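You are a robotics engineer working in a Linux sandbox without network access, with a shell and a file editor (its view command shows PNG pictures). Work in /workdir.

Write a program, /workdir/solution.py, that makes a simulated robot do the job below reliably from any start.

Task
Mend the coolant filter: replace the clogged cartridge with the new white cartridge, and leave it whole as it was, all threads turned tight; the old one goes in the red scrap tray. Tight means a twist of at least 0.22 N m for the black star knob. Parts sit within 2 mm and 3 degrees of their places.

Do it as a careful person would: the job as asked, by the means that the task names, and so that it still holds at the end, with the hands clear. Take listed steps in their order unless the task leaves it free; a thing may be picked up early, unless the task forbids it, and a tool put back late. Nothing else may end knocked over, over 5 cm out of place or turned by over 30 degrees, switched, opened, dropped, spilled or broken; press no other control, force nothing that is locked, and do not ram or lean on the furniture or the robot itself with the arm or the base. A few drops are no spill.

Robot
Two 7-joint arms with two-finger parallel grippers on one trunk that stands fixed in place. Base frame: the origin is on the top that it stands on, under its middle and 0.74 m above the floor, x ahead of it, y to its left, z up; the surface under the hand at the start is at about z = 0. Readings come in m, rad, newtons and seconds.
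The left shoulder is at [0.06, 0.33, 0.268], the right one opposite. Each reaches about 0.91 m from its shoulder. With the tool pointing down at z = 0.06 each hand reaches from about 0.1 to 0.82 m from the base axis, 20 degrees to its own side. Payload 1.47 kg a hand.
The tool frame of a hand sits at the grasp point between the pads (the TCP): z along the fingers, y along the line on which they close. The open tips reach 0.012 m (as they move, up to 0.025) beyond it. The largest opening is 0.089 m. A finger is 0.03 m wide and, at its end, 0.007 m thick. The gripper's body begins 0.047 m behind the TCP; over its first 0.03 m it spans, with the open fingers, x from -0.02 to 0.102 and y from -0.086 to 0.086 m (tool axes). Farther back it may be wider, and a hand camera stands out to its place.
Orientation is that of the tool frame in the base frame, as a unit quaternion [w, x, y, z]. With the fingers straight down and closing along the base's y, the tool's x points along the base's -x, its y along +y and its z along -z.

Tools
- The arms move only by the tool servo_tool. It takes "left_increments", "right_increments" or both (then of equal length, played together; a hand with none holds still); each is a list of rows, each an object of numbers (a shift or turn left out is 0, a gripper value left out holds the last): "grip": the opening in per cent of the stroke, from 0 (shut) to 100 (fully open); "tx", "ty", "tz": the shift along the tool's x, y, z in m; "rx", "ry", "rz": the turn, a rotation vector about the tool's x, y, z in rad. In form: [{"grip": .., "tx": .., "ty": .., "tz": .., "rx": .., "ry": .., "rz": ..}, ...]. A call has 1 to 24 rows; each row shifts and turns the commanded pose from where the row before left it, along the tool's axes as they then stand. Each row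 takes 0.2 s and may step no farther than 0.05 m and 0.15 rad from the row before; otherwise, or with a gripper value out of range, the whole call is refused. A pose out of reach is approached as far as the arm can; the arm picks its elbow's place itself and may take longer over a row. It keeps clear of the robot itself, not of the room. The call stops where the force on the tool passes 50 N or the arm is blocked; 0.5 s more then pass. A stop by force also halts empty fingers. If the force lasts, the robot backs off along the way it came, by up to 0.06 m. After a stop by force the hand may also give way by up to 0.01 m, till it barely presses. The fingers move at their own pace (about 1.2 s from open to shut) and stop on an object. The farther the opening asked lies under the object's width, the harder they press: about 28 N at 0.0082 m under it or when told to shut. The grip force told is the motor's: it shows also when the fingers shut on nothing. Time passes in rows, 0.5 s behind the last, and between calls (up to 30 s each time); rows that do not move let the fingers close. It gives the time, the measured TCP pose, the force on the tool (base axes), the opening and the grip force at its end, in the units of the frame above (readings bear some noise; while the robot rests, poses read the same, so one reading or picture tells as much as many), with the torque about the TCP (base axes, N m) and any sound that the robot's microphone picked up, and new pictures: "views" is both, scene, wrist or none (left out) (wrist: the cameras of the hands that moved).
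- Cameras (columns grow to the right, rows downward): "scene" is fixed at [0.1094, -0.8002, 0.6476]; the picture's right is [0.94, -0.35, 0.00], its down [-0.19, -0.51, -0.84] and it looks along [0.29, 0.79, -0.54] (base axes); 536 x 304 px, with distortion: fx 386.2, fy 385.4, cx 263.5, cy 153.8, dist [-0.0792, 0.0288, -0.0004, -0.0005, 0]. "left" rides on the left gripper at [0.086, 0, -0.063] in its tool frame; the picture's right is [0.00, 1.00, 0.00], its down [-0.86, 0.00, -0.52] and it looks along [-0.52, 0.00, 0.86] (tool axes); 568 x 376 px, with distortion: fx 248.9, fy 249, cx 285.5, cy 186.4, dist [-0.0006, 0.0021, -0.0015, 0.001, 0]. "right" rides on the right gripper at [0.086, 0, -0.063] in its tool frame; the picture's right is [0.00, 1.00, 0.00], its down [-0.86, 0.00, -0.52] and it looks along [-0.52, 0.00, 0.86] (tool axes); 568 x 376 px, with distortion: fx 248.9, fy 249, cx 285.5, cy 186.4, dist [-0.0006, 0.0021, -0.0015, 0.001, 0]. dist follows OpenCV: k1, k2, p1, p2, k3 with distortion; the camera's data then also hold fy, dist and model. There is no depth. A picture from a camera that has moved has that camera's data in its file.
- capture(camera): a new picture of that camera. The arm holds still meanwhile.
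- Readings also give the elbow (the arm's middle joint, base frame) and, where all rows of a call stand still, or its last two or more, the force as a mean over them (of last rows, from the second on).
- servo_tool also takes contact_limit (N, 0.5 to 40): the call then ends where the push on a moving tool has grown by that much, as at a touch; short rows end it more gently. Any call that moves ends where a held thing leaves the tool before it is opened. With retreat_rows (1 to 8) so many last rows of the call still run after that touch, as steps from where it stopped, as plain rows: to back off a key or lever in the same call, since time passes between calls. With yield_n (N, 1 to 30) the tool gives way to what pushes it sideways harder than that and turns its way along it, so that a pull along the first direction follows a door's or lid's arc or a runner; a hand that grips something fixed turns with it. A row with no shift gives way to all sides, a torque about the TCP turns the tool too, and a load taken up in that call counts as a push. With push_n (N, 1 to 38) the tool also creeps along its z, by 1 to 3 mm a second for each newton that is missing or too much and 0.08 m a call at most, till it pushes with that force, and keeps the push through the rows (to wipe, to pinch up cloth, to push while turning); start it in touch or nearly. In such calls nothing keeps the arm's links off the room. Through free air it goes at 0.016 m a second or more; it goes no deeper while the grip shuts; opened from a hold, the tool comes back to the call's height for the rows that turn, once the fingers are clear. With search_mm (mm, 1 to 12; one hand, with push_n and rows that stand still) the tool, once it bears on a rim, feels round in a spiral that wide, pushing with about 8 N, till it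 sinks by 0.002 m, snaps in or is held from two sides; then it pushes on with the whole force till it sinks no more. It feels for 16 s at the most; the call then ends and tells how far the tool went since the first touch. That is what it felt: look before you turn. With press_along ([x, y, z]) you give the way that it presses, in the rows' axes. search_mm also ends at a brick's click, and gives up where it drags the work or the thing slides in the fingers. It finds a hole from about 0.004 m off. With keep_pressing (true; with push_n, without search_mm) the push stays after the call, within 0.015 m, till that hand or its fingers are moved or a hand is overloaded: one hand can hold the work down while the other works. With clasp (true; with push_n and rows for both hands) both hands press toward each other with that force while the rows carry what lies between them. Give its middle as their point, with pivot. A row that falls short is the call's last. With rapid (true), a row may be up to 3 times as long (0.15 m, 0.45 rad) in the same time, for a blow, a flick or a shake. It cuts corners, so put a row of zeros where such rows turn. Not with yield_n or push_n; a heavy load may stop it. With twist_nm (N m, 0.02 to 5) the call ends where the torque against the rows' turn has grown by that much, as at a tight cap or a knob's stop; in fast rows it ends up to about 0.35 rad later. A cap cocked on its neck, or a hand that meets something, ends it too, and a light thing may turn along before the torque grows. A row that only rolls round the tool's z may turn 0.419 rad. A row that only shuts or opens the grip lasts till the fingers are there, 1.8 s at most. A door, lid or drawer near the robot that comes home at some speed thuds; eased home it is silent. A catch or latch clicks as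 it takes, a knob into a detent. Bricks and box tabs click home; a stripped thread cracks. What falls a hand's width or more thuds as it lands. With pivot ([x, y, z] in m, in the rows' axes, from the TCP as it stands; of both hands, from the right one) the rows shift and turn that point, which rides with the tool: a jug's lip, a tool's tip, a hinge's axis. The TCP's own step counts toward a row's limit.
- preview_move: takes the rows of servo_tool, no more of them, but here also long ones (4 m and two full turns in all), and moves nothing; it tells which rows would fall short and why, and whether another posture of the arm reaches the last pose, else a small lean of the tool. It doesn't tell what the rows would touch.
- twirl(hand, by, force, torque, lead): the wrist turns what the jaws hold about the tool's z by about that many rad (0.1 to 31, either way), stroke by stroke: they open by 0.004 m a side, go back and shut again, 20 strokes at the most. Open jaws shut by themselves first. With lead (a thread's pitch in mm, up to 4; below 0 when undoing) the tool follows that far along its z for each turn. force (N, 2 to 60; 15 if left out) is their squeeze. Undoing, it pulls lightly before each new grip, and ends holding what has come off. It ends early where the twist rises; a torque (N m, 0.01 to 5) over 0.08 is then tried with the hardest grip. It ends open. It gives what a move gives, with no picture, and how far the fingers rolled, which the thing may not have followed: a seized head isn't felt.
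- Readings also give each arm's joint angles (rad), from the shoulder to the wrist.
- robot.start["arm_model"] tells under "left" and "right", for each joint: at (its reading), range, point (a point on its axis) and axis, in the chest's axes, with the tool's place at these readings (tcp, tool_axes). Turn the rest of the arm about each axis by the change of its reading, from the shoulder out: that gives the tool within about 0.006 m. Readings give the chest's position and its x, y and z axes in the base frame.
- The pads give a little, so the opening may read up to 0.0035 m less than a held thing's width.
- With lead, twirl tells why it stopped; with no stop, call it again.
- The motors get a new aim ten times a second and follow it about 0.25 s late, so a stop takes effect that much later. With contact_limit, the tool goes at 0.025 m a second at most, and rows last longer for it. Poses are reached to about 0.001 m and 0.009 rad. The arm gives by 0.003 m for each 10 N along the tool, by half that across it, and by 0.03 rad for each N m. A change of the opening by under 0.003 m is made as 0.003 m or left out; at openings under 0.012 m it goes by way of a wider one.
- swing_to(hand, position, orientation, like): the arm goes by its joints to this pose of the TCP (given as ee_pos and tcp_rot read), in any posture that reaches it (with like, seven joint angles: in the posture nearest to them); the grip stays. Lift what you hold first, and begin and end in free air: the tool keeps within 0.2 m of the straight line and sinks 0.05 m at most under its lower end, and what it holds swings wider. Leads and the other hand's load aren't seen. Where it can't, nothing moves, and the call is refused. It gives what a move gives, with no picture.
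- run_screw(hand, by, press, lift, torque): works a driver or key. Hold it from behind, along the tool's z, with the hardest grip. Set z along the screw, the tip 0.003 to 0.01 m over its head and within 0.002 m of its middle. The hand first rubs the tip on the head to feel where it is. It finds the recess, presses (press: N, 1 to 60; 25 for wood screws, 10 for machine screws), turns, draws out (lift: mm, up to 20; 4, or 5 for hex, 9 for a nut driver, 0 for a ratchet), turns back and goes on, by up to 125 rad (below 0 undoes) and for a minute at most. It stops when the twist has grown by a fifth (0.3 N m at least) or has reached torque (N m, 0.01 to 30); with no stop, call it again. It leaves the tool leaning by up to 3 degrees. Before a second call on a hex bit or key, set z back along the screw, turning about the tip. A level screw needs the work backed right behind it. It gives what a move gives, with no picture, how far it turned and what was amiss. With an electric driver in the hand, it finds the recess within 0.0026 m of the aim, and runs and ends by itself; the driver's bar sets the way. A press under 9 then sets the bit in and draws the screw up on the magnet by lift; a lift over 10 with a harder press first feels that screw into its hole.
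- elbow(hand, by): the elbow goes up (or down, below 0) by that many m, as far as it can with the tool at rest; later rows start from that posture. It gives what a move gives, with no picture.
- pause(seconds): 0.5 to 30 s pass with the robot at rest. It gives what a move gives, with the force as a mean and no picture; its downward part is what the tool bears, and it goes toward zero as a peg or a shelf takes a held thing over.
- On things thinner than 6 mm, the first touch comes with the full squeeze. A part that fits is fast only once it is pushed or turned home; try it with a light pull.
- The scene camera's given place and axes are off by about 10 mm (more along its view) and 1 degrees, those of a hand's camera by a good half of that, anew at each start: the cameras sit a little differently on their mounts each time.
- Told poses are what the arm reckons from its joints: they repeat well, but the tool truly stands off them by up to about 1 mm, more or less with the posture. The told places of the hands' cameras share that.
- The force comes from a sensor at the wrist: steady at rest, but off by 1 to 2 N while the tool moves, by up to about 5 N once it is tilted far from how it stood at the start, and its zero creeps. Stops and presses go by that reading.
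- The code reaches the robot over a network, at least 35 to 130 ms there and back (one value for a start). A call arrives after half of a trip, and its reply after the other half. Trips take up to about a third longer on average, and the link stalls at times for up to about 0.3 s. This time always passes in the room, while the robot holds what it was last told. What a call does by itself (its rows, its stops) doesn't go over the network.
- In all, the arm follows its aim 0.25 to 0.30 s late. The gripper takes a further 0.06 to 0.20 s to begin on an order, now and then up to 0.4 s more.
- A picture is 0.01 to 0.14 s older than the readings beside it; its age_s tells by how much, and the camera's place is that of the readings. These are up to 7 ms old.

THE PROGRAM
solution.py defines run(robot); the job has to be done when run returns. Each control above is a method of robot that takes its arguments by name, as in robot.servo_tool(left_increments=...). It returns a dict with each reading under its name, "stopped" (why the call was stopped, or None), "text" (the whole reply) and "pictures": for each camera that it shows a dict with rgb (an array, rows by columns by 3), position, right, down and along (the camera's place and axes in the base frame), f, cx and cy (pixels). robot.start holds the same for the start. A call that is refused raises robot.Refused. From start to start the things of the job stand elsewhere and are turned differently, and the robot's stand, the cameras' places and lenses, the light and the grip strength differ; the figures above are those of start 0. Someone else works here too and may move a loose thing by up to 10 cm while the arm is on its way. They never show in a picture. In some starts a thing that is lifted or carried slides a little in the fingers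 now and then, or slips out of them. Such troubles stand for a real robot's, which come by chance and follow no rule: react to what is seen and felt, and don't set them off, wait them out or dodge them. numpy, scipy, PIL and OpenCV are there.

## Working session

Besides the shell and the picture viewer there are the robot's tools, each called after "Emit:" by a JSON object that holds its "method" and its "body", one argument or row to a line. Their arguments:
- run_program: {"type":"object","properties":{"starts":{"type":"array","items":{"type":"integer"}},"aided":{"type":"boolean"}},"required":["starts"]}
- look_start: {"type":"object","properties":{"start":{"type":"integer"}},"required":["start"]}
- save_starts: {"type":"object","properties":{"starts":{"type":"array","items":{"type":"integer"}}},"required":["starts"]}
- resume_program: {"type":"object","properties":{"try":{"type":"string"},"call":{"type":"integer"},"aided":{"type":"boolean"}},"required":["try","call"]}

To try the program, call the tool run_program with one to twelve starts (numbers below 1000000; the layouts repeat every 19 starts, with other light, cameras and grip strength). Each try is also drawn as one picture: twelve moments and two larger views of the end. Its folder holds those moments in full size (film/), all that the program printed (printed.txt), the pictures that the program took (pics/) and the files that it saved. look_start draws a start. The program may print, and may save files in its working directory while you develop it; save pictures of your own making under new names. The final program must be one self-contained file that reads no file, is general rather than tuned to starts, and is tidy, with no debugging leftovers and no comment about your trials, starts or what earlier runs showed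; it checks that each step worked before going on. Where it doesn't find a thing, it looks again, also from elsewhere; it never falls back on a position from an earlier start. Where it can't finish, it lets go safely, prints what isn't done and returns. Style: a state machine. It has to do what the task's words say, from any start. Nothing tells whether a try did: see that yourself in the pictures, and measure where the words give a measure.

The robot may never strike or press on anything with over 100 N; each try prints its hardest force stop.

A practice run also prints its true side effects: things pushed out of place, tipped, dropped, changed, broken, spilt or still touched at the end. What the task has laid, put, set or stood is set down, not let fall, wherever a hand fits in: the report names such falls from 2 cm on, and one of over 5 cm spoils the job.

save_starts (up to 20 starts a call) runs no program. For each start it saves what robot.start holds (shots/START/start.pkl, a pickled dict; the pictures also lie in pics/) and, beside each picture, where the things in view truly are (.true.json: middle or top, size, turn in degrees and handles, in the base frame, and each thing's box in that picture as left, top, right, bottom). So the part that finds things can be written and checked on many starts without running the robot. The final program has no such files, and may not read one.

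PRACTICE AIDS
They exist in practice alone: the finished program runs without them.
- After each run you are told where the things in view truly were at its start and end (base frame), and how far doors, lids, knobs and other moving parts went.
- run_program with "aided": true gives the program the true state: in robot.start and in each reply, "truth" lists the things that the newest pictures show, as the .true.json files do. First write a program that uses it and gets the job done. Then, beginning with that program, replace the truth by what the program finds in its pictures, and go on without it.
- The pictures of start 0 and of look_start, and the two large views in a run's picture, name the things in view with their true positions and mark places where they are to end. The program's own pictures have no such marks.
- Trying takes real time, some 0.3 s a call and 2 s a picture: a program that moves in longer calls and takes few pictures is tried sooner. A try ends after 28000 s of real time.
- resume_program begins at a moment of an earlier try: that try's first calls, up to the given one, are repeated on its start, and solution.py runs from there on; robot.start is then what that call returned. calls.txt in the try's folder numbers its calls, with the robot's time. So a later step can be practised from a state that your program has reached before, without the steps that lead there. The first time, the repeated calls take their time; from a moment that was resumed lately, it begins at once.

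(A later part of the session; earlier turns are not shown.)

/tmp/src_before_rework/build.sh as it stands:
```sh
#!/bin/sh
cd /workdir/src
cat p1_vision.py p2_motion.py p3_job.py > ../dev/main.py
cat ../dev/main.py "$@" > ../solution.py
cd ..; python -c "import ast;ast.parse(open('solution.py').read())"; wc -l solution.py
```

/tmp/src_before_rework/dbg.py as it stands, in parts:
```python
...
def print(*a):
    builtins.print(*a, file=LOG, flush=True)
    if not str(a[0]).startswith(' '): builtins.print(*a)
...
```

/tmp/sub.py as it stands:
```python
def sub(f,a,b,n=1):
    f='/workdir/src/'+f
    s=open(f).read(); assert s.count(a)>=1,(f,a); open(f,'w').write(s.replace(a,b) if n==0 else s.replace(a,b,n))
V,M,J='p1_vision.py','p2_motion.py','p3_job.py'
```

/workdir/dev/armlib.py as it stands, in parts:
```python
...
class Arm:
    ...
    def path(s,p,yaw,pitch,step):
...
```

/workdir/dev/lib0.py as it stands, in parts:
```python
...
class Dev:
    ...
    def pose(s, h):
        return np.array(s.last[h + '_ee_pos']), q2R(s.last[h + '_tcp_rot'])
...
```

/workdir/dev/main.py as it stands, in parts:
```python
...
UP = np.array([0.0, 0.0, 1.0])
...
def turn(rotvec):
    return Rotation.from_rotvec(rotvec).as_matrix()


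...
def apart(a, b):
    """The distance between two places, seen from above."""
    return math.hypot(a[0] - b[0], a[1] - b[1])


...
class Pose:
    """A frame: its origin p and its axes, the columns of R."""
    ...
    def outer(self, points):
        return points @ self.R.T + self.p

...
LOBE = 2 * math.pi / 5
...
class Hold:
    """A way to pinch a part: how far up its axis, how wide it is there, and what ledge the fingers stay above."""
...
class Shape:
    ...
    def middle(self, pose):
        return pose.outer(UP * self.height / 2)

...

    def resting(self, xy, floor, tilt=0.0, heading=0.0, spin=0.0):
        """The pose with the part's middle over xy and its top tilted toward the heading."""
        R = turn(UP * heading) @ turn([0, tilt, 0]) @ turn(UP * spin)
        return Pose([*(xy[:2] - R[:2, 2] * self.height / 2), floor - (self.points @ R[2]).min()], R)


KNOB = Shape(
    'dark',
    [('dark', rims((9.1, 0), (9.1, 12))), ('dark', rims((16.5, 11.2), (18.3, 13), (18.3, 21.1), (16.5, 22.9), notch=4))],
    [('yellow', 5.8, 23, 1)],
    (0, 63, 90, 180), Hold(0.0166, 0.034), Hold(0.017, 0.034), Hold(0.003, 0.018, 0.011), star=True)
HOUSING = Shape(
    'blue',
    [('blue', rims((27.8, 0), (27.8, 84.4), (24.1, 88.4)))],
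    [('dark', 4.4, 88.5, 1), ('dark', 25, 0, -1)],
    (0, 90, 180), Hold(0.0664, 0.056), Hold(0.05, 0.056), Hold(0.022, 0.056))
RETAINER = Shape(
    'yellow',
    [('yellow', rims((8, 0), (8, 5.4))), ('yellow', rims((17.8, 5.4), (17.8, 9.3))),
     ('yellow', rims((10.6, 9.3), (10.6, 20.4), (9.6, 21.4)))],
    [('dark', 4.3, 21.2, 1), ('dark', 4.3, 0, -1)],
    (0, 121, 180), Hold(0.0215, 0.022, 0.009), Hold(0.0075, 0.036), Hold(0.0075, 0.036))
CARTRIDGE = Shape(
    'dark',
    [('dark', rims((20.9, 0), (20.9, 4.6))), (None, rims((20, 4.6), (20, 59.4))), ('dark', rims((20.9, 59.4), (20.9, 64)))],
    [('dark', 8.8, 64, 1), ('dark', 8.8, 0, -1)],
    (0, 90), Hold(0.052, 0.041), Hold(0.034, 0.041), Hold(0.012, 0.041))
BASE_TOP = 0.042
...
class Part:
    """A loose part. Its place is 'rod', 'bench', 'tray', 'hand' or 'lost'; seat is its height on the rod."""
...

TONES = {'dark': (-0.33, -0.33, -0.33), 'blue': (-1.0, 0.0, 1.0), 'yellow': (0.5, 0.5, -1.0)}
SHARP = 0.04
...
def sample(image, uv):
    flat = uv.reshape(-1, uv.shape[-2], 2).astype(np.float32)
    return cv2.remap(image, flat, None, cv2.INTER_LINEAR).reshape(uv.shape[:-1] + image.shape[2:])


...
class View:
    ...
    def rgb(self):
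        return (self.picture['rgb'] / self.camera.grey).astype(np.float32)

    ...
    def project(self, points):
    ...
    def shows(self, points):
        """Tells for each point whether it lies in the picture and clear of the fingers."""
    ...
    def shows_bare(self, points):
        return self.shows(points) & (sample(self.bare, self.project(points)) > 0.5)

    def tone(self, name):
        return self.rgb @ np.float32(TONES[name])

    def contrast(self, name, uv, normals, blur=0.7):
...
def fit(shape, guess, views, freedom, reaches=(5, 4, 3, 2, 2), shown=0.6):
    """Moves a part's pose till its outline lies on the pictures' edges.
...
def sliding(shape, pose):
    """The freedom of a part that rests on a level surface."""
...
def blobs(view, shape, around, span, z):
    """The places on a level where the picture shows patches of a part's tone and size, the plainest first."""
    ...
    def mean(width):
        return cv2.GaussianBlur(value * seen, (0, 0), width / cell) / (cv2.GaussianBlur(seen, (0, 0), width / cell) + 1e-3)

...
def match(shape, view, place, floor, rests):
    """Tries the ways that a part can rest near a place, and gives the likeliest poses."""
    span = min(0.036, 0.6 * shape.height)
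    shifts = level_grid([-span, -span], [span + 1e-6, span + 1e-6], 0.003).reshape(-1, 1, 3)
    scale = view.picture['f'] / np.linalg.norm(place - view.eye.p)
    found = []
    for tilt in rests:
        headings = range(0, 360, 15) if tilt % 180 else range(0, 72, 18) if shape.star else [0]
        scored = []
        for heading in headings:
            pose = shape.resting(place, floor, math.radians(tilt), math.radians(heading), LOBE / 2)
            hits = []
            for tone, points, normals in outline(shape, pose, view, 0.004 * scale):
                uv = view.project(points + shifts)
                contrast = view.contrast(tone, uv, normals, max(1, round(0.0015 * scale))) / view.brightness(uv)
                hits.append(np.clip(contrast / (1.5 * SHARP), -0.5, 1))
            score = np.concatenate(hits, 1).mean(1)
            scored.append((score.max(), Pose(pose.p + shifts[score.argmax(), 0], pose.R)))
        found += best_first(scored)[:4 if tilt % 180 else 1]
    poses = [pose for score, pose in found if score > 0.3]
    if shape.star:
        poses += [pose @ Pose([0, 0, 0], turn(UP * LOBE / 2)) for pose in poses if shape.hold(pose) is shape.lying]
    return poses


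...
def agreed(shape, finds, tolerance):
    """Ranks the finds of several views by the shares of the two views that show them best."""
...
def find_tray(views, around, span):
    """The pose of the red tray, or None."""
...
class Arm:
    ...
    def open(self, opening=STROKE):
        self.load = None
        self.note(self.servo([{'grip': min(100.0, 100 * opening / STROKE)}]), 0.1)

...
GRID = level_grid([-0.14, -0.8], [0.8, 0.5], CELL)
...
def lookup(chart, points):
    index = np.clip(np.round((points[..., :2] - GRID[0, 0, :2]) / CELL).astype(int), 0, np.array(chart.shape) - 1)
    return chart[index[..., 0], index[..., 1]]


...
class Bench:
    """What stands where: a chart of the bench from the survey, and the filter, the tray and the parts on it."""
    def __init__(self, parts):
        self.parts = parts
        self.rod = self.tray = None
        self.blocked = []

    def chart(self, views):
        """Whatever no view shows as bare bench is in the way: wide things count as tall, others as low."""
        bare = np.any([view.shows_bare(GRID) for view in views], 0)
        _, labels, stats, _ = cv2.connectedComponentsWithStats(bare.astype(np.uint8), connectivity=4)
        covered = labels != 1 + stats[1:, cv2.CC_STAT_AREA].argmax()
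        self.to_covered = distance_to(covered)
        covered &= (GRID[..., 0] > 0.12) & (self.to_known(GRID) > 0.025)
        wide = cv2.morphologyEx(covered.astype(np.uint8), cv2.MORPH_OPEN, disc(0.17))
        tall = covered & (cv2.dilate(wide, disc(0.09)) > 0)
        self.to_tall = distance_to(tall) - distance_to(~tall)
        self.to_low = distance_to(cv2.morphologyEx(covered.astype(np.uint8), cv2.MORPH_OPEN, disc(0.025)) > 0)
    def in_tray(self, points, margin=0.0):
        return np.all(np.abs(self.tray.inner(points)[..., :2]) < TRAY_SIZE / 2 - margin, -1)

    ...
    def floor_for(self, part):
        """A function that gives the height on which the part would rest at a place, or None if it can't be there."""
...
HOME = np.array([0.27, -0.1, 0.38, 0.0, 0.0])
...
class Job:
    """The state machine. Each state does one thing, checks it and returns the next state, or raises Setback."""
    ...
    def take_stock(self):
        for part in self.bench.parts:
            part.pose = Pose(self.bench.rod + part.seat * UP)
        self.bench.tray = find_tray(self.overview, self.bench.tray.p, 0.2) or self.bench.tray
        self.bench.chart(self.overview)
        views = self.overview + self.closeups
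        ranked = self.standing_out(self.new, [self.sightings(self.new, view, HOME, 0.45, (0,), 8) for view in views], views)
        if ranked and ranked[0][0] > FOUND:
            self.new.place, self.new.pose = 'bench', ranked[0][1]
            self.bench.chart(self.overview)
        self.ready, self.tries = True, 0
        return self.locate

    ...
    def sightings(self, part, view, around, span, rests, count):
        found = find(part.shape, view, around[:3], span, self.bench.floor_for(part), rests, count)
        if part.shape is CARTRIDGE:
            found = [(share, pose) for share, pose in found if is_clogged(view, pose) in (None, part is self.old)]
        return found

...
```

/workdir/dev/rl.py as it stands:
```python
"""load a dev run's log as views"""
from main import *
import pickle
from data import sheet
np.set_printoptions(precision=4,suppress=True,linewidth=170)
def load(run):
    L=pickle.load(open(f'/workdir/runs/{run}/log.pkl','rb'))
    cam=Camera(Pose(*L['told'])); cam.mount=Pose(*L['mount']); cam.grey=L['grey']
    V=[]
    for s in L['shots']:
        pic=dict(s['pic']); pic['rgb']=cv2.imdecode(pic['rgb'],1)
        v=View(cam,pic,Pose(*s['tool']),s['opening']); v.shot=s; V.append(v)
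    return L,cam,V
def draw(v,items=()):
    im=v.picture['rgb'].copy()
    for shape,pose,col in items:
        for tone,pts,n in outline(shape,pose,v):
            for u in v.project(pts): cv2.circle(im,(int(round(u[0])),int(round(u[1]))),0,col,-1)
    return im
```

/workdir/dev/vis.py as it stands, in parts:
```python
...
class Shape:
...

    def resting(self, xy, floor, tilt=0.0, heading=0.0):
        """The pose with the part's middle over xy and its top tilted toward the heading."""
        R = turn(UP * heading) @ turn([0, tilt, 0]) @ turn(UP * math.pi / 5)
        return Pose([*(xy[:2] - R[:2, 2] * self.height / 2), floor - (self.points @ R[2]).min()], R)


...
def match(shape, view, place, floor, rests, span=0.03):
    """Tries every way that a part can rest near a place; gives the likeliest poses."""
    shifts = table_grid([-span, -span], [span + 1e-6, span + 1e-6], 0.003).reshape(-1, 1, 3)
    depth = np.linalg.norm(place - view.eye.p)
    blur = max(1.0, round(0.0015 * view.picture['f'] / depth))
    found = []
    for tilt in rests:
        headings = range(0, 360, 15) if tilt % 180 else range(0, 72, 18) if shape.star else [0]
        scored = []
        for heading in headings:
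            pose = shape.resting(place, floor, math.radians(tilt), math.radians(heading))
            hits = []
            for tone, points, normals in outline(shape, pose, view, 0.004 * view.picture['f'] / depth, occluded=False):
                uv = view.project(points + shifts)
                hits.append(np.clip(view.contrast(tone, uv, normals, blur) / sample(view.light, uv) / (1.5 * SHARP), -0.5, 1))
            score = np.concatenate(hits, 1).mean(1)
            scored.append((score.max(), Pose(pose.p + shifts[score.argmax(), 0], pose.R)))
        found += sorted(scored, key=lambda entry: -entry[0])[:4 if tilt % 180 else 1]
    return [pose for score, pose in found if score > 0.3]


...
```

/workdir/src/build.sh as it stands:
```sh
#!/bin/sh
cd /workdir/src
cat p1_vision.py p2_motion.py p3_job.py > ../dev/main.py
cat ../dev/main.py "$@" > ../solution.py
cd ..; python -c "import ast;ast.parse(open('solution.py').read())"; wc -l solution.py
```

```bash
cd /workdir; python - <<'E'
exec(open('/tmp/sub.py').read())
sub(V,'''    def resting(self, xy, floor, tilt=0.0, heading=0.0, spin=0.0):''','''    def resting(self, xy, floor, tilt=0.0, heading=0.0):''')
sub(V,'''turn([0, tilt, 0]) @ turn(UP * spin)''','''turn([0, tilt, 0])''')
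sub(V,'''(0, 63, 90, 180), Hold(0.0166''','''(0, 51, 90, 180), Hold(0.0166''')
sub(V,'''math.radians(heading), LOBE / 2)''','''math.radians(heading))''')
sub(V,"""'yellow': (0.5, 0.5, -1.0)}""","""'yellow': (0.5, 0.5, -1.0)}""")
E
src/build.sh; cat dev/t2.py; cat > dev/u3.py <<'E'
"""collect search events: finds per view, with truth"""
from rl import *
import glob,os,sys,time
NAMES = {'star knob': 'black star knob', 'housing': 'blue filter housing', 'retainer': 'yellow retainer', 'clogged cartridge': 'clogged cartridge', 'new cartridge': 'white cartridge'}
def job_for(L,cam,V):
    j=Job.__new__(Job); j.camera=cam
    j.knob = Part('star knob', KNOB, 0.131); j.housing = Part('housing', HOUSING, BASE_TOP); j.retainer = Part('retainer', RETAINER, 0.101)
    j.old = Part('clogged cartridge', CARTRIDGE, BASE_TOP); j.new = Part('new cartridge', CARTRIDGE, BASE_TOP, 'lost')
    j.bench = Bench([j.knob, j.housing, j.retainer, j.old, j.new])
    j.overview=[v for v in V if v.shot['state']=='survey']; j.closeups=[v for v in V if v.shot['state']=='calibrate']
    j.bench.rod=L['rod']; j.bench.tray=find_tray(j.overview,HOME,.5); j.bench.chart(j.overview); j.steps=[(j.knob,'bench')]
    j.take_stock(); return j
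def events(run):
    L,cam,V=load(run); j=None; i=0; T={}
    while i<len(V):
        s=V[i].shot
        if s['state']!='search':
            T.update({t['name']:t for t in s['truth']}); i+=1; continue
        k=i
        while k<len(V) and V[k].shot['state']=='search' and k-i<13: T.update({t['name']:t for t in V[k].shot['truth']}); k+=1
        if j is None: j=job_for(L,cam,V)
        part=next(p for p in j.bench.parts if p.name==s['part'])
        for p in j.bench.parts:
            t=T.get(NAMES[p.name]); p.place='rod'
            if t and apart(t['centre'],j.bench.rod)>.02: p.place='bench'; p.pose=p.shape.resting(np.array(t['centre']),0)
        part.place='lost'; part.pose=Pose(*s['pose'])
        seen=any(t['name']==NAMES[part.name] for v in V[i:k] for t in v.shot['truth'])
        yield j,part,V[i:k],T.get(NAMES[part.name]),seen,i
        i=k
if __name__=='__main__':
    out={}
    runs=sorted(os.path.basename(r) for r in glob.glob('/workdir/runs/0[12][90]_start*') if os.path.basename(r)[:3] in('019','020'))[int(sys.argv[1])::2]
    for run in runs:
        n=collections=None; last=None
        for j,part,W,t,seen,i in events(run):
            key=(part.name,tuple(t['centre']) if t else None)
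            if key==last: continue
            last=key
            t0=time.process_time()
            finds=[j.sightings(part,v,v.tool.p,.25 if n<3 else .35,part.shape.rests,5) for n,v in enumerate(W)]
            out[run,i]=[[(s,p.p,p.R) for s,p in f] for f in finds]
            print(run,i,part.name,len(W),'%.0fs'%(time.process_time()-t0),flush=True)
    pickle.dump(out,open('/tmp/finds%s.pkl'%sys.argv[1],'wb'))
E
cd dev; (python u3.py 0 > /tmp/o0.txt 2>&1 &  python u3.py 1 > /tmp/o1.txt 2>&1; wait); cat /tmp/o0.txt /tmp/o1.txt
```

```text
1389 solution.py
from rl import *
import sys
for run in sys.argv[1:]:
    L,cam,V=load(run)
    ov=[v for v in V if v.shot['state']=='survey']; cu=[v for v in V if v.shot['state']=='calibrate']
    T={}
    for v in (ov+cu)[::-1]: T.update({t['name']:t for t in v.shot['truth']})
    job=Job.__new__(Job); job.camera=cam; job.old=Part('o',CARTRIDGE,.042); job.new=Part('n',CARTRIDGE,.042,'lost'); job.bench=Bench([job.old,job.new]); job.overview=ov; job.closeups=cu
    job.bench.rod=L['rod']; job.bench.tray=find_tray(ov,HOME,.5)
    _so=Job.standing_out; got=[]
    job.standing_out=lambda *a:(got.append(_so(*a)),got[-1])[1]
    job.take_stock(); c=T['white cartridge']['centre']
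    print(run,((job.new.pose.p-c)[:2]*1e3).round(1),'%.2f other %.2f'%(got[0][0][0],max([q for q,p in got[0] if apart(p.p,c)>.03],default=0)),flush=True)
019_start28 13 star knob 3 3s
019_start28 32 new cartridge 3 2s
019_start28 48 retainer 3 1s
019_start28 53 retainer 3 1s
019_start28 58 retainer 3 1s
019_start31 24 new cartridge 3 2s
020_start30 13 star knob 3 3s
020_start39 14 star knob 3 3s
020_start39 22 star knob 3 3s
020_start47 15 housing 3 2s
020_start47 21 housing 3 1s
020_start47 26 housing 3 2s
020_start47 53 star knob 3 3s
020_start54 19 clogged cartridge 3 2s
019_start22 15 housing 3 2s
019_start22 29 new cartridge 3 2s
019_start25 36 star knob 3 3s
020_start38 20 clogged cartridge 3 2s
020_start40 36 star knob 3 3s
020_start40 41 star knob 3 3s
020_start43 15 housing 3 2s
020_start43 20 housing 3 2s
020_start43 37 new cartridge 3 2s
020_start43 42 new cartridge 3 2s
020_start43 64 retainer 3 2s
020_start43 69 retainer 2 1s
020_start43 76 retainer 12 5s
020_start45 15 housing 3 1s
020_start45 36 retainer 12 5s
020_start53 17 retainer 12 5s
020_start55 24 new cartridge 3 2s
```

```bash
cd /workdir/dev; cat > u4.py <<'E'
from u3 import *
F={}
for k in '01': F.update(pickle.load(open('/tmp/finds%s.pkl'%k,'rb')))
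def toned(view,name,pts):
    r,g,b=np.moveaxis(sample(view.rgb,view.project(pts)),-1,0)
    if name=='dark': return np.maximum(np.maximum(r,g),b)<0.5
    if name=='blue': return b>1.5*r
    return (g>1.5*b)&(g>0.25)
def core(shape):
    return np.concatenate([ (p-p.mean(0))*.75+p.mean(0) for t,p in shape.pieces if t])
def share(shape,pose,views):
    pts=pose.outer(core(shape)); a=b=0
    for v in views:
        s=v.shows(pts); a+=(toned(v,shape.tone,pts)&s).sum(); b+=s.sum()
    return a/max(b,1)
def solid(shape,pose,views):
    points = pose.outer(shape.points)
    return 1 - sum(view.shows_bare(points).sum() for view in views) / max(1, sum(view.shows(points).sum() for view in views))
for run in sorted({r for r,i in F})[int(sys.argv[1])::2]:
    for j,part,W,t,seen,i in events(run):
        if (run,i) not in F: continue
        finds=[[(s,Pose(p,R)) for s,p,R in f] for f in F[run,i]]
        R=agreed(part.shape,finds,.012); sh=part.shape
        rows=[]
        for s,p in R[:150]:
            m=sh.middle(p); good=apart(m,t['centre'])<.012
            rows.append((s,solid(sh,p,W),share(sh,p,W),share(sh,p,j.overview+j.closeups),good,m,math.degrees(p.tilt)))
        def fmt(r): return '%.2f sol %.2f now %.2f was %.2f -> %.2f t%.0f'%(r[0],r[1],r[2],r[3],r[0]*r[2]*(1-r[3]),r[6]) if r else '-'
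        key=lambda r:r[0]*r[2]*(1-r[3])
        g=max([r for r in rows if r[4]],key=key,default=None); f=max([r for r in rows if apart(r[5],t['centre'])>.04],key=key,default=None)
        print(run[2:],i,part.name[:9],'T%d'%t['tilt'],'' if seen else 'unseen','TRUE',fmt(g),'| FALSE',fmt(f),f and f[5][:2].round(2),flush=True)
E
(python u4.py 0 > /tmp/o0.txt 2>&1 &  python u4.py 1 > /tmp/o1.txt 2>&1; wait); cat /tmp/o0.txt /tmp/o1.txt | sort -k3,3
```

```text
0_start38 20 clogged c T0  TRUE 1.60 sol 1.00 now 0.99 was 0.00 -> 1.58 t0 | FALSE 0.55 sol 0.55 now 0.37 was 0.00 -> 0.20 t90 [ 0.36 -0.17]
0_start54 19 clogged c T90  TRUE 1.42 sol 1.00 now 0.96 was 0.00 -> 1.36 t90 | FALSE 0.64 sol 0.91 now 0.74 was 0.42 -> 0.28 t89 [ 0.25 -0.  ]
0_start43 15 housing T90  TRUE 1.95 sol 1.00 now 1.00 was 0.00 -> 1.95 t90 | FALSE - None
0_start43 20 housing T90  TRUE 1.92 sol 1.00 now 1.00 was 0.00 -> 1.92 t90 | FALSE 0.20 sol 0.62 now 0.59 was 0.00 -> 0.12 t0 [ 0.25 -0.35]
0_start45 15 housing T90  TRUE 1.82 sol 1.00 now 1.00 was 0.00 -> 1.82 t92 | FALSE - None
0_start47 15 housing T90  TRUE 1.92 sol 1.00 now 1.00 was 0.04 -> 1.85 t90 | FALSE 0.33 sol 0.84 now 0.22 was 0.17 -> 0.06 t180 [ 0.49 -0.14]
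0_start47 21 housing T0  TRUE 1.85 sol 1.00 now 1.00 was 0.00 -> 1.85 t0 | FALSE - None
0_start47 26 housing T0  TRUE 1.84 sol 1.00 now 1.00 was 0.00 -> 1.84 t0 | FALSE - None
9_start22 15 housing T0  TRUE 1.86 sol 1.00 now 1.00 was 0.00 -> 1.86 t0 | FALSE 0.20 sol 0.68 now 0.00 was 0.18 -> 0.00 t90 [ 0.19 -0.03]
0_start43 37 new cartr T0  TRUE 1.53 sol 0.95 now 0.24 was 0.23 -> 0.28 t0 | FALSE 0.41 sol 0.91 now 0.53 was 0.25 -> 0.16 t87 [ 0.42 -0.31]
0_start43 42 new cartr T90  TRUE 0.81 sol 1.00 now 0.41 was 0.07 -> 0.31 t90 | FALSE 1.41 sol 0.89 now 0.38 was 0.10 -> 0.48 t92 [ 0.24 -0.21]
0_start55 24 new cartr T0  TRUE 1.73 sol 1.00 now 0.36 was 0.02 -> 0.61 t0 | FALSE 0.57 sol 0.94 now 0.30 was 0.31 -> 0.12 t0 [0.26 0.05]
9_start22 29 new cartr T90  TRUE 1.83 sol 1.00 now 0.44 was 0.14 -> 0.69 t89 | FALSE 1.26 sol 0.97 now 0.70 was 0.33 -> 0.59 t91 [ 0.25 -0.1 ]
9_start28 32 new cartr T0  TRUE 1.74 sol 1.00 now 0.29 was 0.41 -> 0.30 t0 | FALSE 0.69 sol 0.63 now 0.28 was 0.26 -> 0.14 t0 [ 0.24 -0.05]
9_start31 24 new cartr T0  TRUE 1.79 sol 0.91 now 0.25 was 0.64 -> 0.16 t0 | FALSE 0.37 sol 1.00 now 0.58 was 0.47 -> 0.11 t0 [0.05 0.01]
0_start43 64 retainer T180  TRUE 1.90 sol 1.00 now 0.99 was 0.00 -> 1.88 t180 | FALSE 0.75 sol 1.00 now 0.75 was 0.27 -> 0.41 t121 [ 0.2  -0.11]
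0_start43 69 retainer T122  TRUE 1.83 sol 1.00 now 1.00 was 0.00 -> 1.83 t122 | FALSE 0.41 sol 1.00 now 0.89 was 0.18 -> 0.30 t180 [ 0.2  -0.11]
0_start43 76 retainer T0  TRUE - | FALSE 0.97 sol 1.00 now 0.52 was 0.45 -> 0.28 t121 [ 0.21 -0.11]
0_start45 36 retainer T180  TRUE - | FALSE 0.98 sol 1.00 now 0.51 was 0.38 -> 0.31 t121 [ 0.26 -0.11]
0_start53 17 retainer T0  TRUE - | FALSE 1.20 sol 1.00 now 0.41 was 0.41 -> 0.29 t121 [ 0.26 -0.06]
9_start28 48 retainer T0  TRUE 1.96 sol 1.00 now 0.99 was 0.00 -> 1.95 t0 | FALSE 0.62 sol 1.00 now 0.83 was 0.21 -> 0.41 t121 [ 0.2  -0.14]
9_start28 53 retainer T122  TRUE 1.94 sol 1.00 now 1.00 was 0.00 -> 1.94 t122 | FALSE 0.91 sol 0.89 now 0.74 was 0.52 -> 0.32 t120 [ 0.21 -0.16]
9_start28 58 retainer T0  TRUE 1.94 sol 1.00 now 0.99 was 0.00 -> 1.93 t0 | FALSE 0.57 sol 0.67 now 0.62 was 0.03 -> 0.34 t121 [ 0.56 -0.68]
0_start30 13 star knob T51  TRUE 1.83 sol 1.00 now 0.84 was 0.14 -> 1.33 t51 | FALSE 1.10 sol 0.94 now 0.63 was 0.18 -> 0.57 t51 [ 0.23 -0.16]
0_start39 14 star knob T180  TRUE 1.23 sol 1.00 now 0.57 was 0.00 -> 0.71 t90 | FALSE 1.31 sol 1.00 now 0.61 was 0.50 -> 0.40 t90 [ 0.23 -0.05]
0_start39 22 star knob T51  TRUE 1.84 sol 1.00 now 0.95 was 0.00 -> 1.76 t51 | FALSE 1.27 sol 1.00 now 0.66 was 0.46 -> 0.45 t90 [ 0.23 -0.04]
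0_start40 36 star knob T0  TRUE 1.16 sol 0.98 now 0.31 was 0.10 -> 0.32 t51 | FALSE 1.26 sol 1.00 now 0.80 was 0.37 -> 0.64 t51 [ 0.27 -0.11]
0_start40 41 star knob T180  TRUE 1.51 sol 1.00 now 0.63 was 0.00 -> 0.96 t0 | FALSE 1.32 sol 1.00 now 0.52 was 0.47 -> 0.36 t90 [ 0.28 -0.1 ]
0_start47 53 star knob T51  TRUE 1.77 sol 1.00 now 0.78 was 0.00 -> 1.38 t50 | FALSE 1.27 sol 1.00 now 0.65 was 0.33 -> 0.56 t90 [ 0.23 -0.15]
9_start25 36 star knob T180  TRUE 1.15 sol 0.97 now 0.21 was 0.04 -> 0.23 t51 | FALSE 1.46 sol 1.00 now 0.58 was 0.55 -> 0.38 t90 [ 0.28 -0.1 ]
9_start28 13 star knob T180  TRUE 1.86 sol 1.00 now 0.57 was 0.01 -> 1.05 t180 | FALSE 1.37 sol 1.00 now 0.79 was 0.45 -> 0.59 t91 [ 0.23 -0.15]
```

```bash
cd /workdir; python - <<'E'
exec(open('/tmp/sub.py').read())
sub(V,"""'yellow': (0.5, 0.5, -1.0)}""","""'yellow': (0.0, 1.0, -1.0)}""")
sub(M,'''        self.blocked = []

    def chart(self, views):
        """Whatever no view shows as bare bench is in the way: wide things count as tall, others as low."""
        bare = np.any([view.shows_bare(GRID) for view in views], 0)
        _, labels, stats, _ = cv2.connectedComponentsWithStats(bare.astype(np.uint8), connectivity=4)
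''','''        self.blocked = []
        self.bare = np.zeros(GRID.shape[:2], bool)

    def chart(self, views):
        """Adds views to the chart. What none has shown as bare bench is in the way: wide things count as tall, others as low."""
        for view in views:
            self.bare |= view.shows_bare(GRID)
        for part in self.parts:
            if part.place == 'bench':
                self.bare |= np.linalg.norm((GRID - part.shape.middle(part.pose))[..., :2], axis=2) < part.shape.radius + 0.015
        _, labels, stats, _ = cv2.connectedComponentsWithStats(self.bare.astype(np.uint8), connectivity=4)
''')
sub(J,'''        self.bench.tray = find_tray(self.overview, self.bench.tray.p, 0.2) or self.bench.tray
        self.bench.chart(self.overview)
''','''        self.bench.tray = find_tray(self.overview, self.bench.tray.p, 0.2) or self.bench.tray
        self.bench.bare[:] = False
        self.bench.chart(self.overview)
''')
E
src/build.sh; cd dev; (python u3.py 0 > /tmp/o0.txt 2>&1 &  python u3.py 1 > /tmp/o1.txt 2>&1; wait); cat /tmp/o0.txt /tmp/o1.txt | grep -i -A5 trace
python - <<'E'
s=open('u4.py').read()
s=s.replace("share(sh,p,W),share(sh,p,j.overview+j.closeups)","solid(sh,p,W),.5-.5*((lookup(j.bench.to_covered,p.outer(sh.points))>0)|j.bench.in_tray(p.outer(sh.points))).mean()")
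s=s.replace("        finds=[[(s,Pose","        j.bench.chart(W)\n        finds=[[(s,Pose")
s=s.replace("'%.2f sol %.2f now %.2f was %.2f -> %.2f t%.0f'%(r[0],r[1],r[2],r[3]","'%.2f sol %.2f w %.2f -> %.2f t%.0f'%(r[0],r[1],1-r[3]")
open('u4.py','w').write(s)
E
(python u4.py 0 > /tmp/o0.txt 2>&1 &  python u4.py 1 > /tmp/o1.txt 2>&1; wait); cat /tmp/o0.txt /tmp/o1.txt | sort -k3,3
```

```text
1395 solution.py
0_start38 20 clogged c T0  TRUE 1.60 sol 1.00 w 1.00 -> 1.60 t0 | FALSE 0.55 sol 0.55 w 1.00 -> 0.30 t90 [ 0.36 -0.17]
0_start54 19 clogged c T90  TRUE 1.42 sol 1.00 w 1.00 -> 1.42 t90 | FALSE 0.64 sol 0.91 w 0.59 -> 0.34 t89 [ 0.25 -0.  ]
0_start43 15 housing T90  TRUE 1.95 sol 1.00 w 1.00 -> 1.95 t90 | FALSE - None
0_start43 20 housing T90  TRUE 1.92 sol 1.00 w 1.00 -> 1.92 t90 | FALSE 0.20 sol 0.62 w 1.00 -> 0.12 t0 [ 0.25 -0.35]
0_start45 15 housing T90  TRUE 1.82 sol 1.00 w 1.00 -> 1.82 t92 | FALSE - None
0_start47 15 housing T90  TRUE 1.92 sol 1.00 w 0.97 -> 1.86 t90 | FALSE 0.33 sol 0.84 w 0.62 -> 0.17 t180 [ 0.49 -0.14]
0_start47 21 housing T0  TRUE 1.85 sol 1.00 w 1.00 -> 1.85 t0 | FALSE - None
0_start47 26 housing T0  TRUE 1.84 sol 1.00 w 1.00 -> 1.84 t0 | FALSE - None
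9_start22 15 housing T0  TRUE 1.86 sol 1.00 w 1.00 -> 1.86 t0 | FALSE 0.20 sol 0.68 w 0.76 -> 0.10 t90 [ 0.19 -0.03]
0_start43 37 new cartr T0  TRUE 1.53 sol 0.95 w 1.00 -> 1.45 t0 | FALSE 0.41 sol 0.91 w 0.75 -> 0.28 t87 [ 0.42 -0.31]
0_start43 42 new cartr T90  TRUE 0.81 sol 1.00 w 1.00 -> 0.81 t90 | FALSE 1.41 sol 0.89 w 0.81 -> 1.01 t92 [ 0.24 -0.21]
0_start55 24 new cartr T0  TRUE 1.73 sol 1.00 w 1.00 -> 1.73 t0 | FALSE 0.57 sol 0.90 w 0.62 -> 0.32 t0 [0.27 0.05]
9_start22 29 new cartr T90  TRUE 1.83 sol 1.00 w 1.00 -> 1.83 t89 | FALSE 1.26 sol 0.97 w 0.62 -> 0.75 t91 [ 0.25 -0.1 ]
9_start28 32 new cartr T0  TRUE 1.79 sol 1.00 w 1.00 -> 1.79 t0 | FALSE 0.54 sol 0.76 w 0.90 -> 0.37 t89 [ 0.28 -0.07]
9_start31 24 new cartr T0  TRUE 1.79 sol 0.91 w 1.00 -> 1.63 t0 | FALSE 0.50 sol 0.81 w 0.71 -> 0.28 t0 [ 0.48 -0.19]
0_start43 64 retainer T180  TRUE 1.90 sol 1.00 w 1.00 -> 1.90 t180 | FALSE 0.99 sol 1.00 w 0.50 -> 0.50 t121 [ 0.21 -0.1 ]
0_start43 69 retainer T122  TRUE 1.82 sol 1.00 w 1.00 -> 1.82 t122 | FALSE 0.50 sol 1.00 w 0.50 -> 0.25 t120 [ 0.19 -0.11]
0_start43 76 retainer T0  TRUE - | FALSE 1.07 sol 1.00 w 0.50 -> 0.54 t121 [ 0.21 -0.11]
0_start45 36 retainer T180  TRUE - | FALSE 1.03 sol 1.00 w 0.50 -> 0.52 t121 [ 0.26 -0.11]
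0_start53 17 retainer T0  TRUE - | FALSE 1.15 sol 1.00 w 0.50 -> 0.58 t180 [ 0.27 -0.14]
9_start28 48 retainer T0  TRUE 1.97 sol 1.00 w 1.00 -> 1.97 t0 | FALSE 0.63 sol 1.00 w 0.50 -> 0.31 t121 [ 0.2  -0.14]
9_start28 53 retainer T122  TRUE 1.94 sol 1.00 w 0.98 -> 1.90 t122 | FALSE 0.95 sol 0.89 w 0.59 -> 0.50 t120 [ 0.21 -0.16]
9_start28 58 retainer T0  TRUE 1.93 sol 1.00 w 1.00 -> 1.93 t0 | FALSE 0.65 sol 1.00 w 0.51 -> 0.33 t121 [ 0.54 -0.58]
0_start30 13 star knob T51  TRUE 1.84 sol 1.00 w 1.00 -> 1.84 t51 | FALSE 1.14 sol 0.94 w 0.62 -> 0.67 t51 [ 0.23 -0.16]
0_start39 14 star knob T180  TRUE 1.77 sol 1.00 w 1.00 -> 1.77 t180 | FALSE 1.08 sol 0.83 w 0.82 -> 0.73 t90 [0.06 0.07]
0_start39 22 star knob T51  TRUE 1.84 sol 1.00 w 1.00 -> 1.84 t51 | FALSE 1.13 sol 0.97 w 0.63 -> 0.69 t89 [ 0.19 -0.06]
0_start40 36 star knob T0  TRUE 1.77 sol 1.00 w 1.00 -> 1.77 t0 | FALSE 1.23 sol 1.00 w 0.53 -> 0.65 t51 [ 0.27 -0.11]
0_start40 41 star knob T180  TRUE 1.89 sol 1.00 w 1.00 -> 1.89 t180 | FALSE 1.23 sol 0.96 w 0.56 -> 0.66 t89 [ 0.24 -0.1 ]
0_start47 53 star knob T51  TRUE 1.77 sol 1.00 w 1.00 -> 1.77 t50 | FALSE 1.27 sol 1.00 w 0.52 -> 0.66 t90 [ 0.23 -0.15]
9_start25 36 star knob T180  TRUE 1.53 sol 0.99 w 1.00 -> 1.51 t0 | FALSE 1.05 sol 0.99 w 0.88 -> 0.91 t51 [0.23 0.09]
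9_start28 13 star knob T180  TRUE 1.86 sol 1.00 w 1.00 -> 1.86 t180 | FALSE 1.37 sol 1.00 w 0.50 -> 0.69 t90 [ 0.23 -0.15]
```

```bash
cd /workdir/dev; cat > u5.py <<'E'
from u3 import *
F={}
for k in '01': F.update(pickle.load(open('/tmp/finds%s.pkl'%k,'rb')))
rows=[]
for run,idx,xy in (('020_start43',42,(.24,-.21)),('019_start25',36,(.23,.09)),('020_start39',14,(.06,.07))):
    for j,part,W,t,seen,i in events(run):
        if i!=idx: continue
        ims=[]
        for v,f in zip(W,F[run,i]):
            it=[(part.shape,Pose(p,R),(0,255,0)) for s,p,R in f if apart(part.shape.middle(Pose(p,R)),xy)<.02][:1]
            ims.append(cv2.resize(draw(v,it),None,fx=.75,fy=.75,interpolation=cv2.INTER_AREA))
        rows.append(np.hstack(ims)); print(t)
cv2.imwrite('/tmp/a.png',np.vstack(rows)[...,::-1])
E
python u5.py
```

```text
{'name': 'white cartridge', 'centre': [0.302, -0.221, 0.021], 'size': [0.042, 0.041, 0.064], 'yaw': -102.0, 'tilt': 90, 'foot_top_z': [-0.008, 0.05]}
{'name': 'black star knob', 'centre': [0.286, -0.194, 0.012], 'size': [0.035, 0.033, 0.023], 'yaw': -34.0, 'tilt': 180, 'foot_top_z': [0.0, 0.023]}
{'name': 'black star knob', 'centre': [0.356, -0.265, 0.012], 'size': [0.035, 0.033, 0.023], 'yaw': -104.0, 'tilt': 180, 'foot_top_z': [0.0, 0.023]}
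```

View /tmp/a.png

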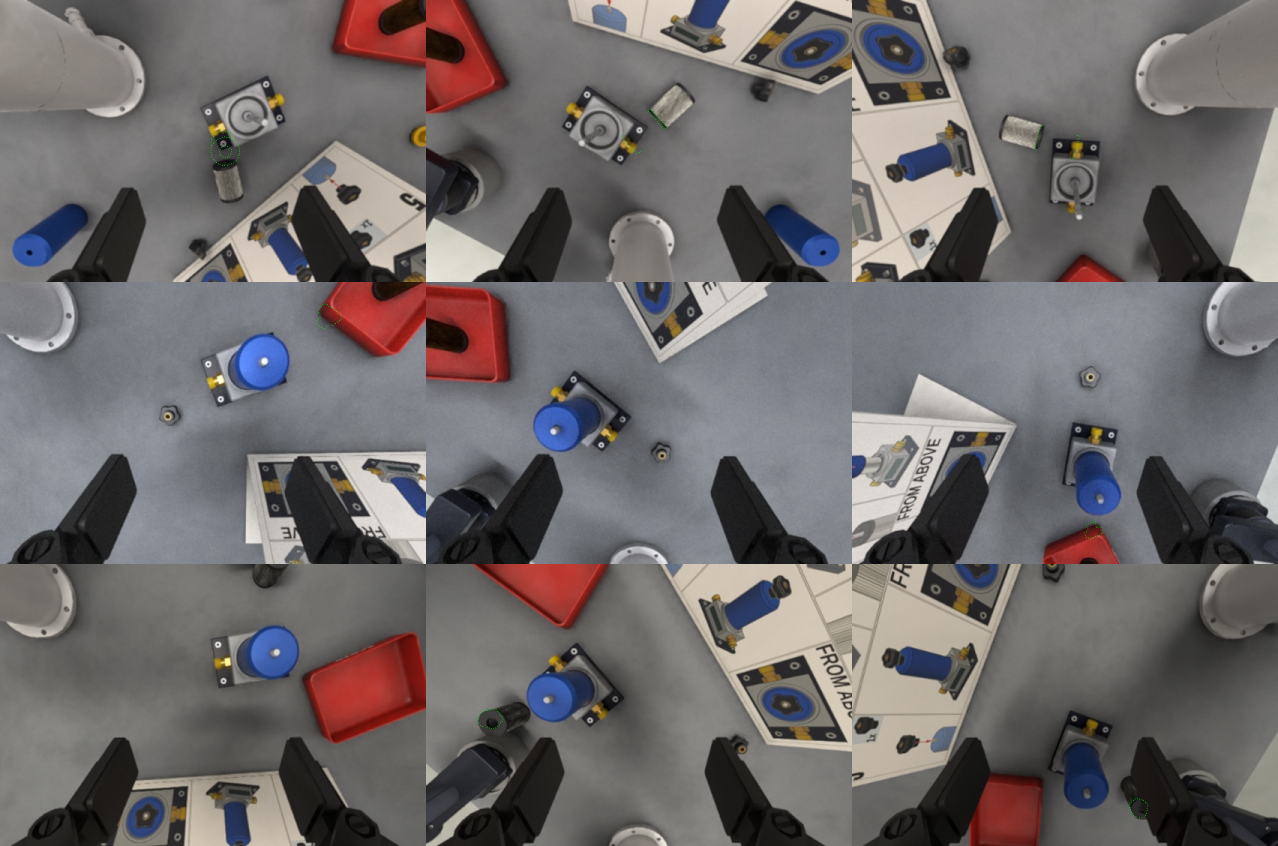

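```bash
cd /workdir; python - <<'E'
exec(open('/tmp/sub.py').read())
sub(V,"""TONES = {'dark': (-0.33, -0.33, -0.33), 'blue': (-1.0, 0.0, 1.0), 'yellow': (0.0, 1.0, -1.0)}
""","")
sub(V,"""        return self.rgb @ np.float32(TONES[name])
""","""        red, green, blue = np.moveaxis(self.rgb, -1, 0)
        return {'dark': -self.rgb.max(2), 'blue': blue - red, 'yellow': green - blue}[name]
""")
E
src/build.sh; cd dev; sed -i 's/part.shape.rests,5)/part.shape.rests,8)/' u3.py; (python u3.py 0 > /tmp/o0.txt 2>&1 &  python u3.py 1 > /tmp/o1.txt 2>&1; wait); cat /tmp/o0.txt /tmp/o1.txt | grep -i -A5 trace
(python u4.py 0 > /tmp/o0.txt 2>&1 &  python u4.py 1 > /tmp/o1.txt 2>&1; wait); cat /tmp/o0.txt /tmp/o1.txt | sort -k3,3 | grep -v housing
```

```text
1395 solution.py
0_start38 20 clogged c T0  TRUE 1.65 sol 1.00 w 1.00 -> 1.65 t0 | FALSE 0.38 sol 1.00 w 1.00 -> 0.38 t90 [0.3  0.09]
0_start54 19 clogged c T90  TRUE 1.65 sol 1.00 w 1.00 -> 1.65 t89 | FALSE 0.55 sol 1.00 w 1.00 -> 0.55 t88 [0.29 0.18]
0_start43 37 new cartr T0  TRUE 1.54 sol 0.95 w 1.00 -> 1.45 t0 | FALSE 0.54 sol 0.64 w 1.00 -> 0.34 t88 [0.4  0.09]
0_start43 42 new cartr T90  TRUE 0.81 sol 1.00 w 1.00 -> 0.81 t90 | FALSE 1.37 sol 0.89 w 0.81 -> 0.98 t92 [ 0.24 -0.21]
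0_start55 24 new cartr T0  TRUE 1.73 sol 1.00 w 1.00 -> 1.73 t0 | FALSE 0.78 sol 0.92 w 0.70 -> 0.51 t90 [0.25 0.06]
9_start22 29 new cartr T90  TRUE 1.83 sol 1.00 w 1.00 -> 1.83 t89 | FALSE 1.28 sol 0.97 w 0.62 -> 0.77 t89 [ 0.25 -0.1 ]
9_start28 32 new cartr T0  TRUE 1.79 sol 1.00 w 1.00 -> 1.79 t0 | FALSE 1.04 sol 0.91 w 0.63 -> 0.60 t88 [ 0.23 -0.06]
9_start31 24 new cartr T0  TRUE 1.80 sol 0.91 w 1.00 -> 1.65 t0 | FALSE 0.62 sol 0.96 w 0.65 -> 0.39 t0 [0.06 0.  ]
0_start43 64 retainer T180  TRUE 1.89 sol 1.00 w 1.00 -> 1.89 t180 | FALSE 0.89 sol 1.00 w 0.50 -> 0.44 t121 [ 0.2  -0.11]
0_start43 69 retainer T122  TRUE 1.80 sol 1.00 w 1.00 -> 1.80 t122 | FALSE 0.50 sol 1.00 w 0.50 -> 0.25 t120 [ 0.19 -0.11]
0_start43 76 retainer T0  TRUE - | FALSE 1.10 sol 1.00 w 0.50 -> 0.55 t121 [ 0.21 -0.11]
0_start45 36 retainer T180  TRUE - | FALSE 1.01 sol 1.00 w 0.54 -> 0.54 t121 [ 0.26 -0.09]
0_start53 17 retainer T0  TRUE - | FALSE 1.16 sol 1.00 w 0.50 -> 0.58 t180 [ 0.27 -0.14]
9_start28 48 retainer T0  TRUE 1.96 sol 1.00 w 1.00 -> 1.96 t0 | FALSE 0.63 sol 1.00 w 0.50 -> 0.31 t121 [ 0.2  -0.14]
9_start28 53 retainer T122  TRUE 1.93 sol 1.00 w 0.98 -> 1.89 t122 | FALSE 0.95 sol 0.89 w 0.59 -> 0.50 t120 [ 0.21 -0.16]
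9_start28 58 retainer T0  TRUE 1.93 sol 1.00 w 1.00 -> 1.93 t0 | FALSE 0.64 sol 1.00 w 0.52 -> 0.33 t121 [ 0.54 -0.58]
0_start30 13 star knob T51  TRUE 1.83 sol 1.00 w 1.00 -> 1.83 t51 | FALSE 1.40 sol 1.00 w 0.50 -> 0.70 t90 [ 0.23 -0.14]
0_start39 14 star knob T180  TRUE 1.77 sol 1.00 w 1.00 -> 1.77 t180 | FALSE 1.08 sol 0.82 w 0.81 -> 0.72 t90 [0.06 0.07]
0_start39 22 star knob T51  TRUE 1.84 sol 1.00 w 1.00 -> 1.84 t51 | FALSE 0.87 sol 0.88 w 0.97 -> 0.74 t51 [0.27 0.08]
0_start40 36 star knob T0  TRUE 1.77 sol 1.00 w 1.00 -> 1.77 t0 | FALSE 1.34 sol 1.00 w 0.50 -> 0.67 t92 [ 0.28 -0.1 ]
0_start40 41 star knob T180  TRUE 1.89 sol 1.00 w 1.00 -> 1.89 t180 | FALSE 1.35 sol 1.00 w 0.50 -> 0.68 t91 [ 0.28 -0.1 ]
0_start47 53 star knob T51  TRUE 1.77 sol 1.00 w 1.00 -> 1.77 t50 | FALSE 1.32 sol 1.00 w 0.53 -> 0.69 t90 [ 0.23 -0.15]
9_start25 36 star knob T180  TRUE 1.61 sol 0.99 w 1.00 -> 1.58 t0 | FALSE 1.08 sol 0.83 w 0.92 -> 0.83 t90 [0.29 0.13]
9_start28 13 star knob T180  TRUE 1.87 sol 1.00 w 1.00 -> 1.87 t180 | FALSE 1.32 sol 1.00 w 0.50 -> 0.66 t90 [ 0.23 -0.15]
```

```bash
cd /workdir/dev; cat > u6.py <<'E'
from u3 import *
for run,idx in (('020_start43',42),('019_start22',29)):
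  for j,part,W,t,seen,i in events(run):
    if i!=idx: continue
    c=np.array(t['centre'])
    for v in W:
        fl=j.bench.floor_for(part)
        P=[p for p in blobs(v,CARTRIDGE,v.tool.p,.25,.7*.064) if fl(p) is not None]
        print([ (k,(1e3*(p-c)[:2]).round().tolist()) for k,p in enumerate(P) if apart(p,c)<.06], len(P))
        for p in P:
            if apart(p,c)<.06:
                print('    ',[('%.2f'%fit(CARTRIDGE,g,[v],sliding(CARTRIDGE,g))[0],round(1e3*apart(CARTRIDGE.middle(g),c))) for g in match(CARTRIDGE,v,p,0,(90,))])
E
python u6.py
```

```text
[(1, [-37.0, 10.0]), (12, [27.0, -6.0])] 17
     [('0.81', 2), ('0.81', 2), ('0.81', 4), ('0.80', 4)]
     [('0.79', 4), ('0.81', 4), ('0.81', 6), ('0.81', 6)]
[(13, [32.0, -2.0])] 19
     [('0.92', 3), ('0.94', 3), ('0.59', 7), ('0.59', 7)]
[(13, [27.0, -18.0]), (19, [-5.0, -38.0])] 20
     [('0.92', 0), ('0.92', 0), ('0.92', 0), ('0.92', 0)]
     [('0.92', 3), ('0.92', 3), ('0.92', 3), ('0.92', 3)]
[(4, [32.0, -17.0]), (10, [-24.0, 19.0])] 19
     [('0.91', 2), ('0.91', 2), ('0.91', 2), ('0.92', 2)]
     [('0.91', 5), ('0.91', 5), ('0.91', 2), ('0.91', 2)]
[(0, [39.0, -12.0]), (10, [-25.0, 16.0])] 18
     [('0.91', 5), ('0.91', 5), ('0.53', 5), ('0.52', 5)]
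     [('0.91', 5), ('0.91', 5), ('0.91', 5), ('0.91', 5)]
[(1, [35.0, -20.0]), (9, [-29.0, 4.0])] 16
     [('0.83', 4), ('0.84', 4), ('0.83', 3), ('0.85', 3)]
     [('0.83', 4), ('0.83', 4), ('0.83', 6), ('0.84', 6)]
```

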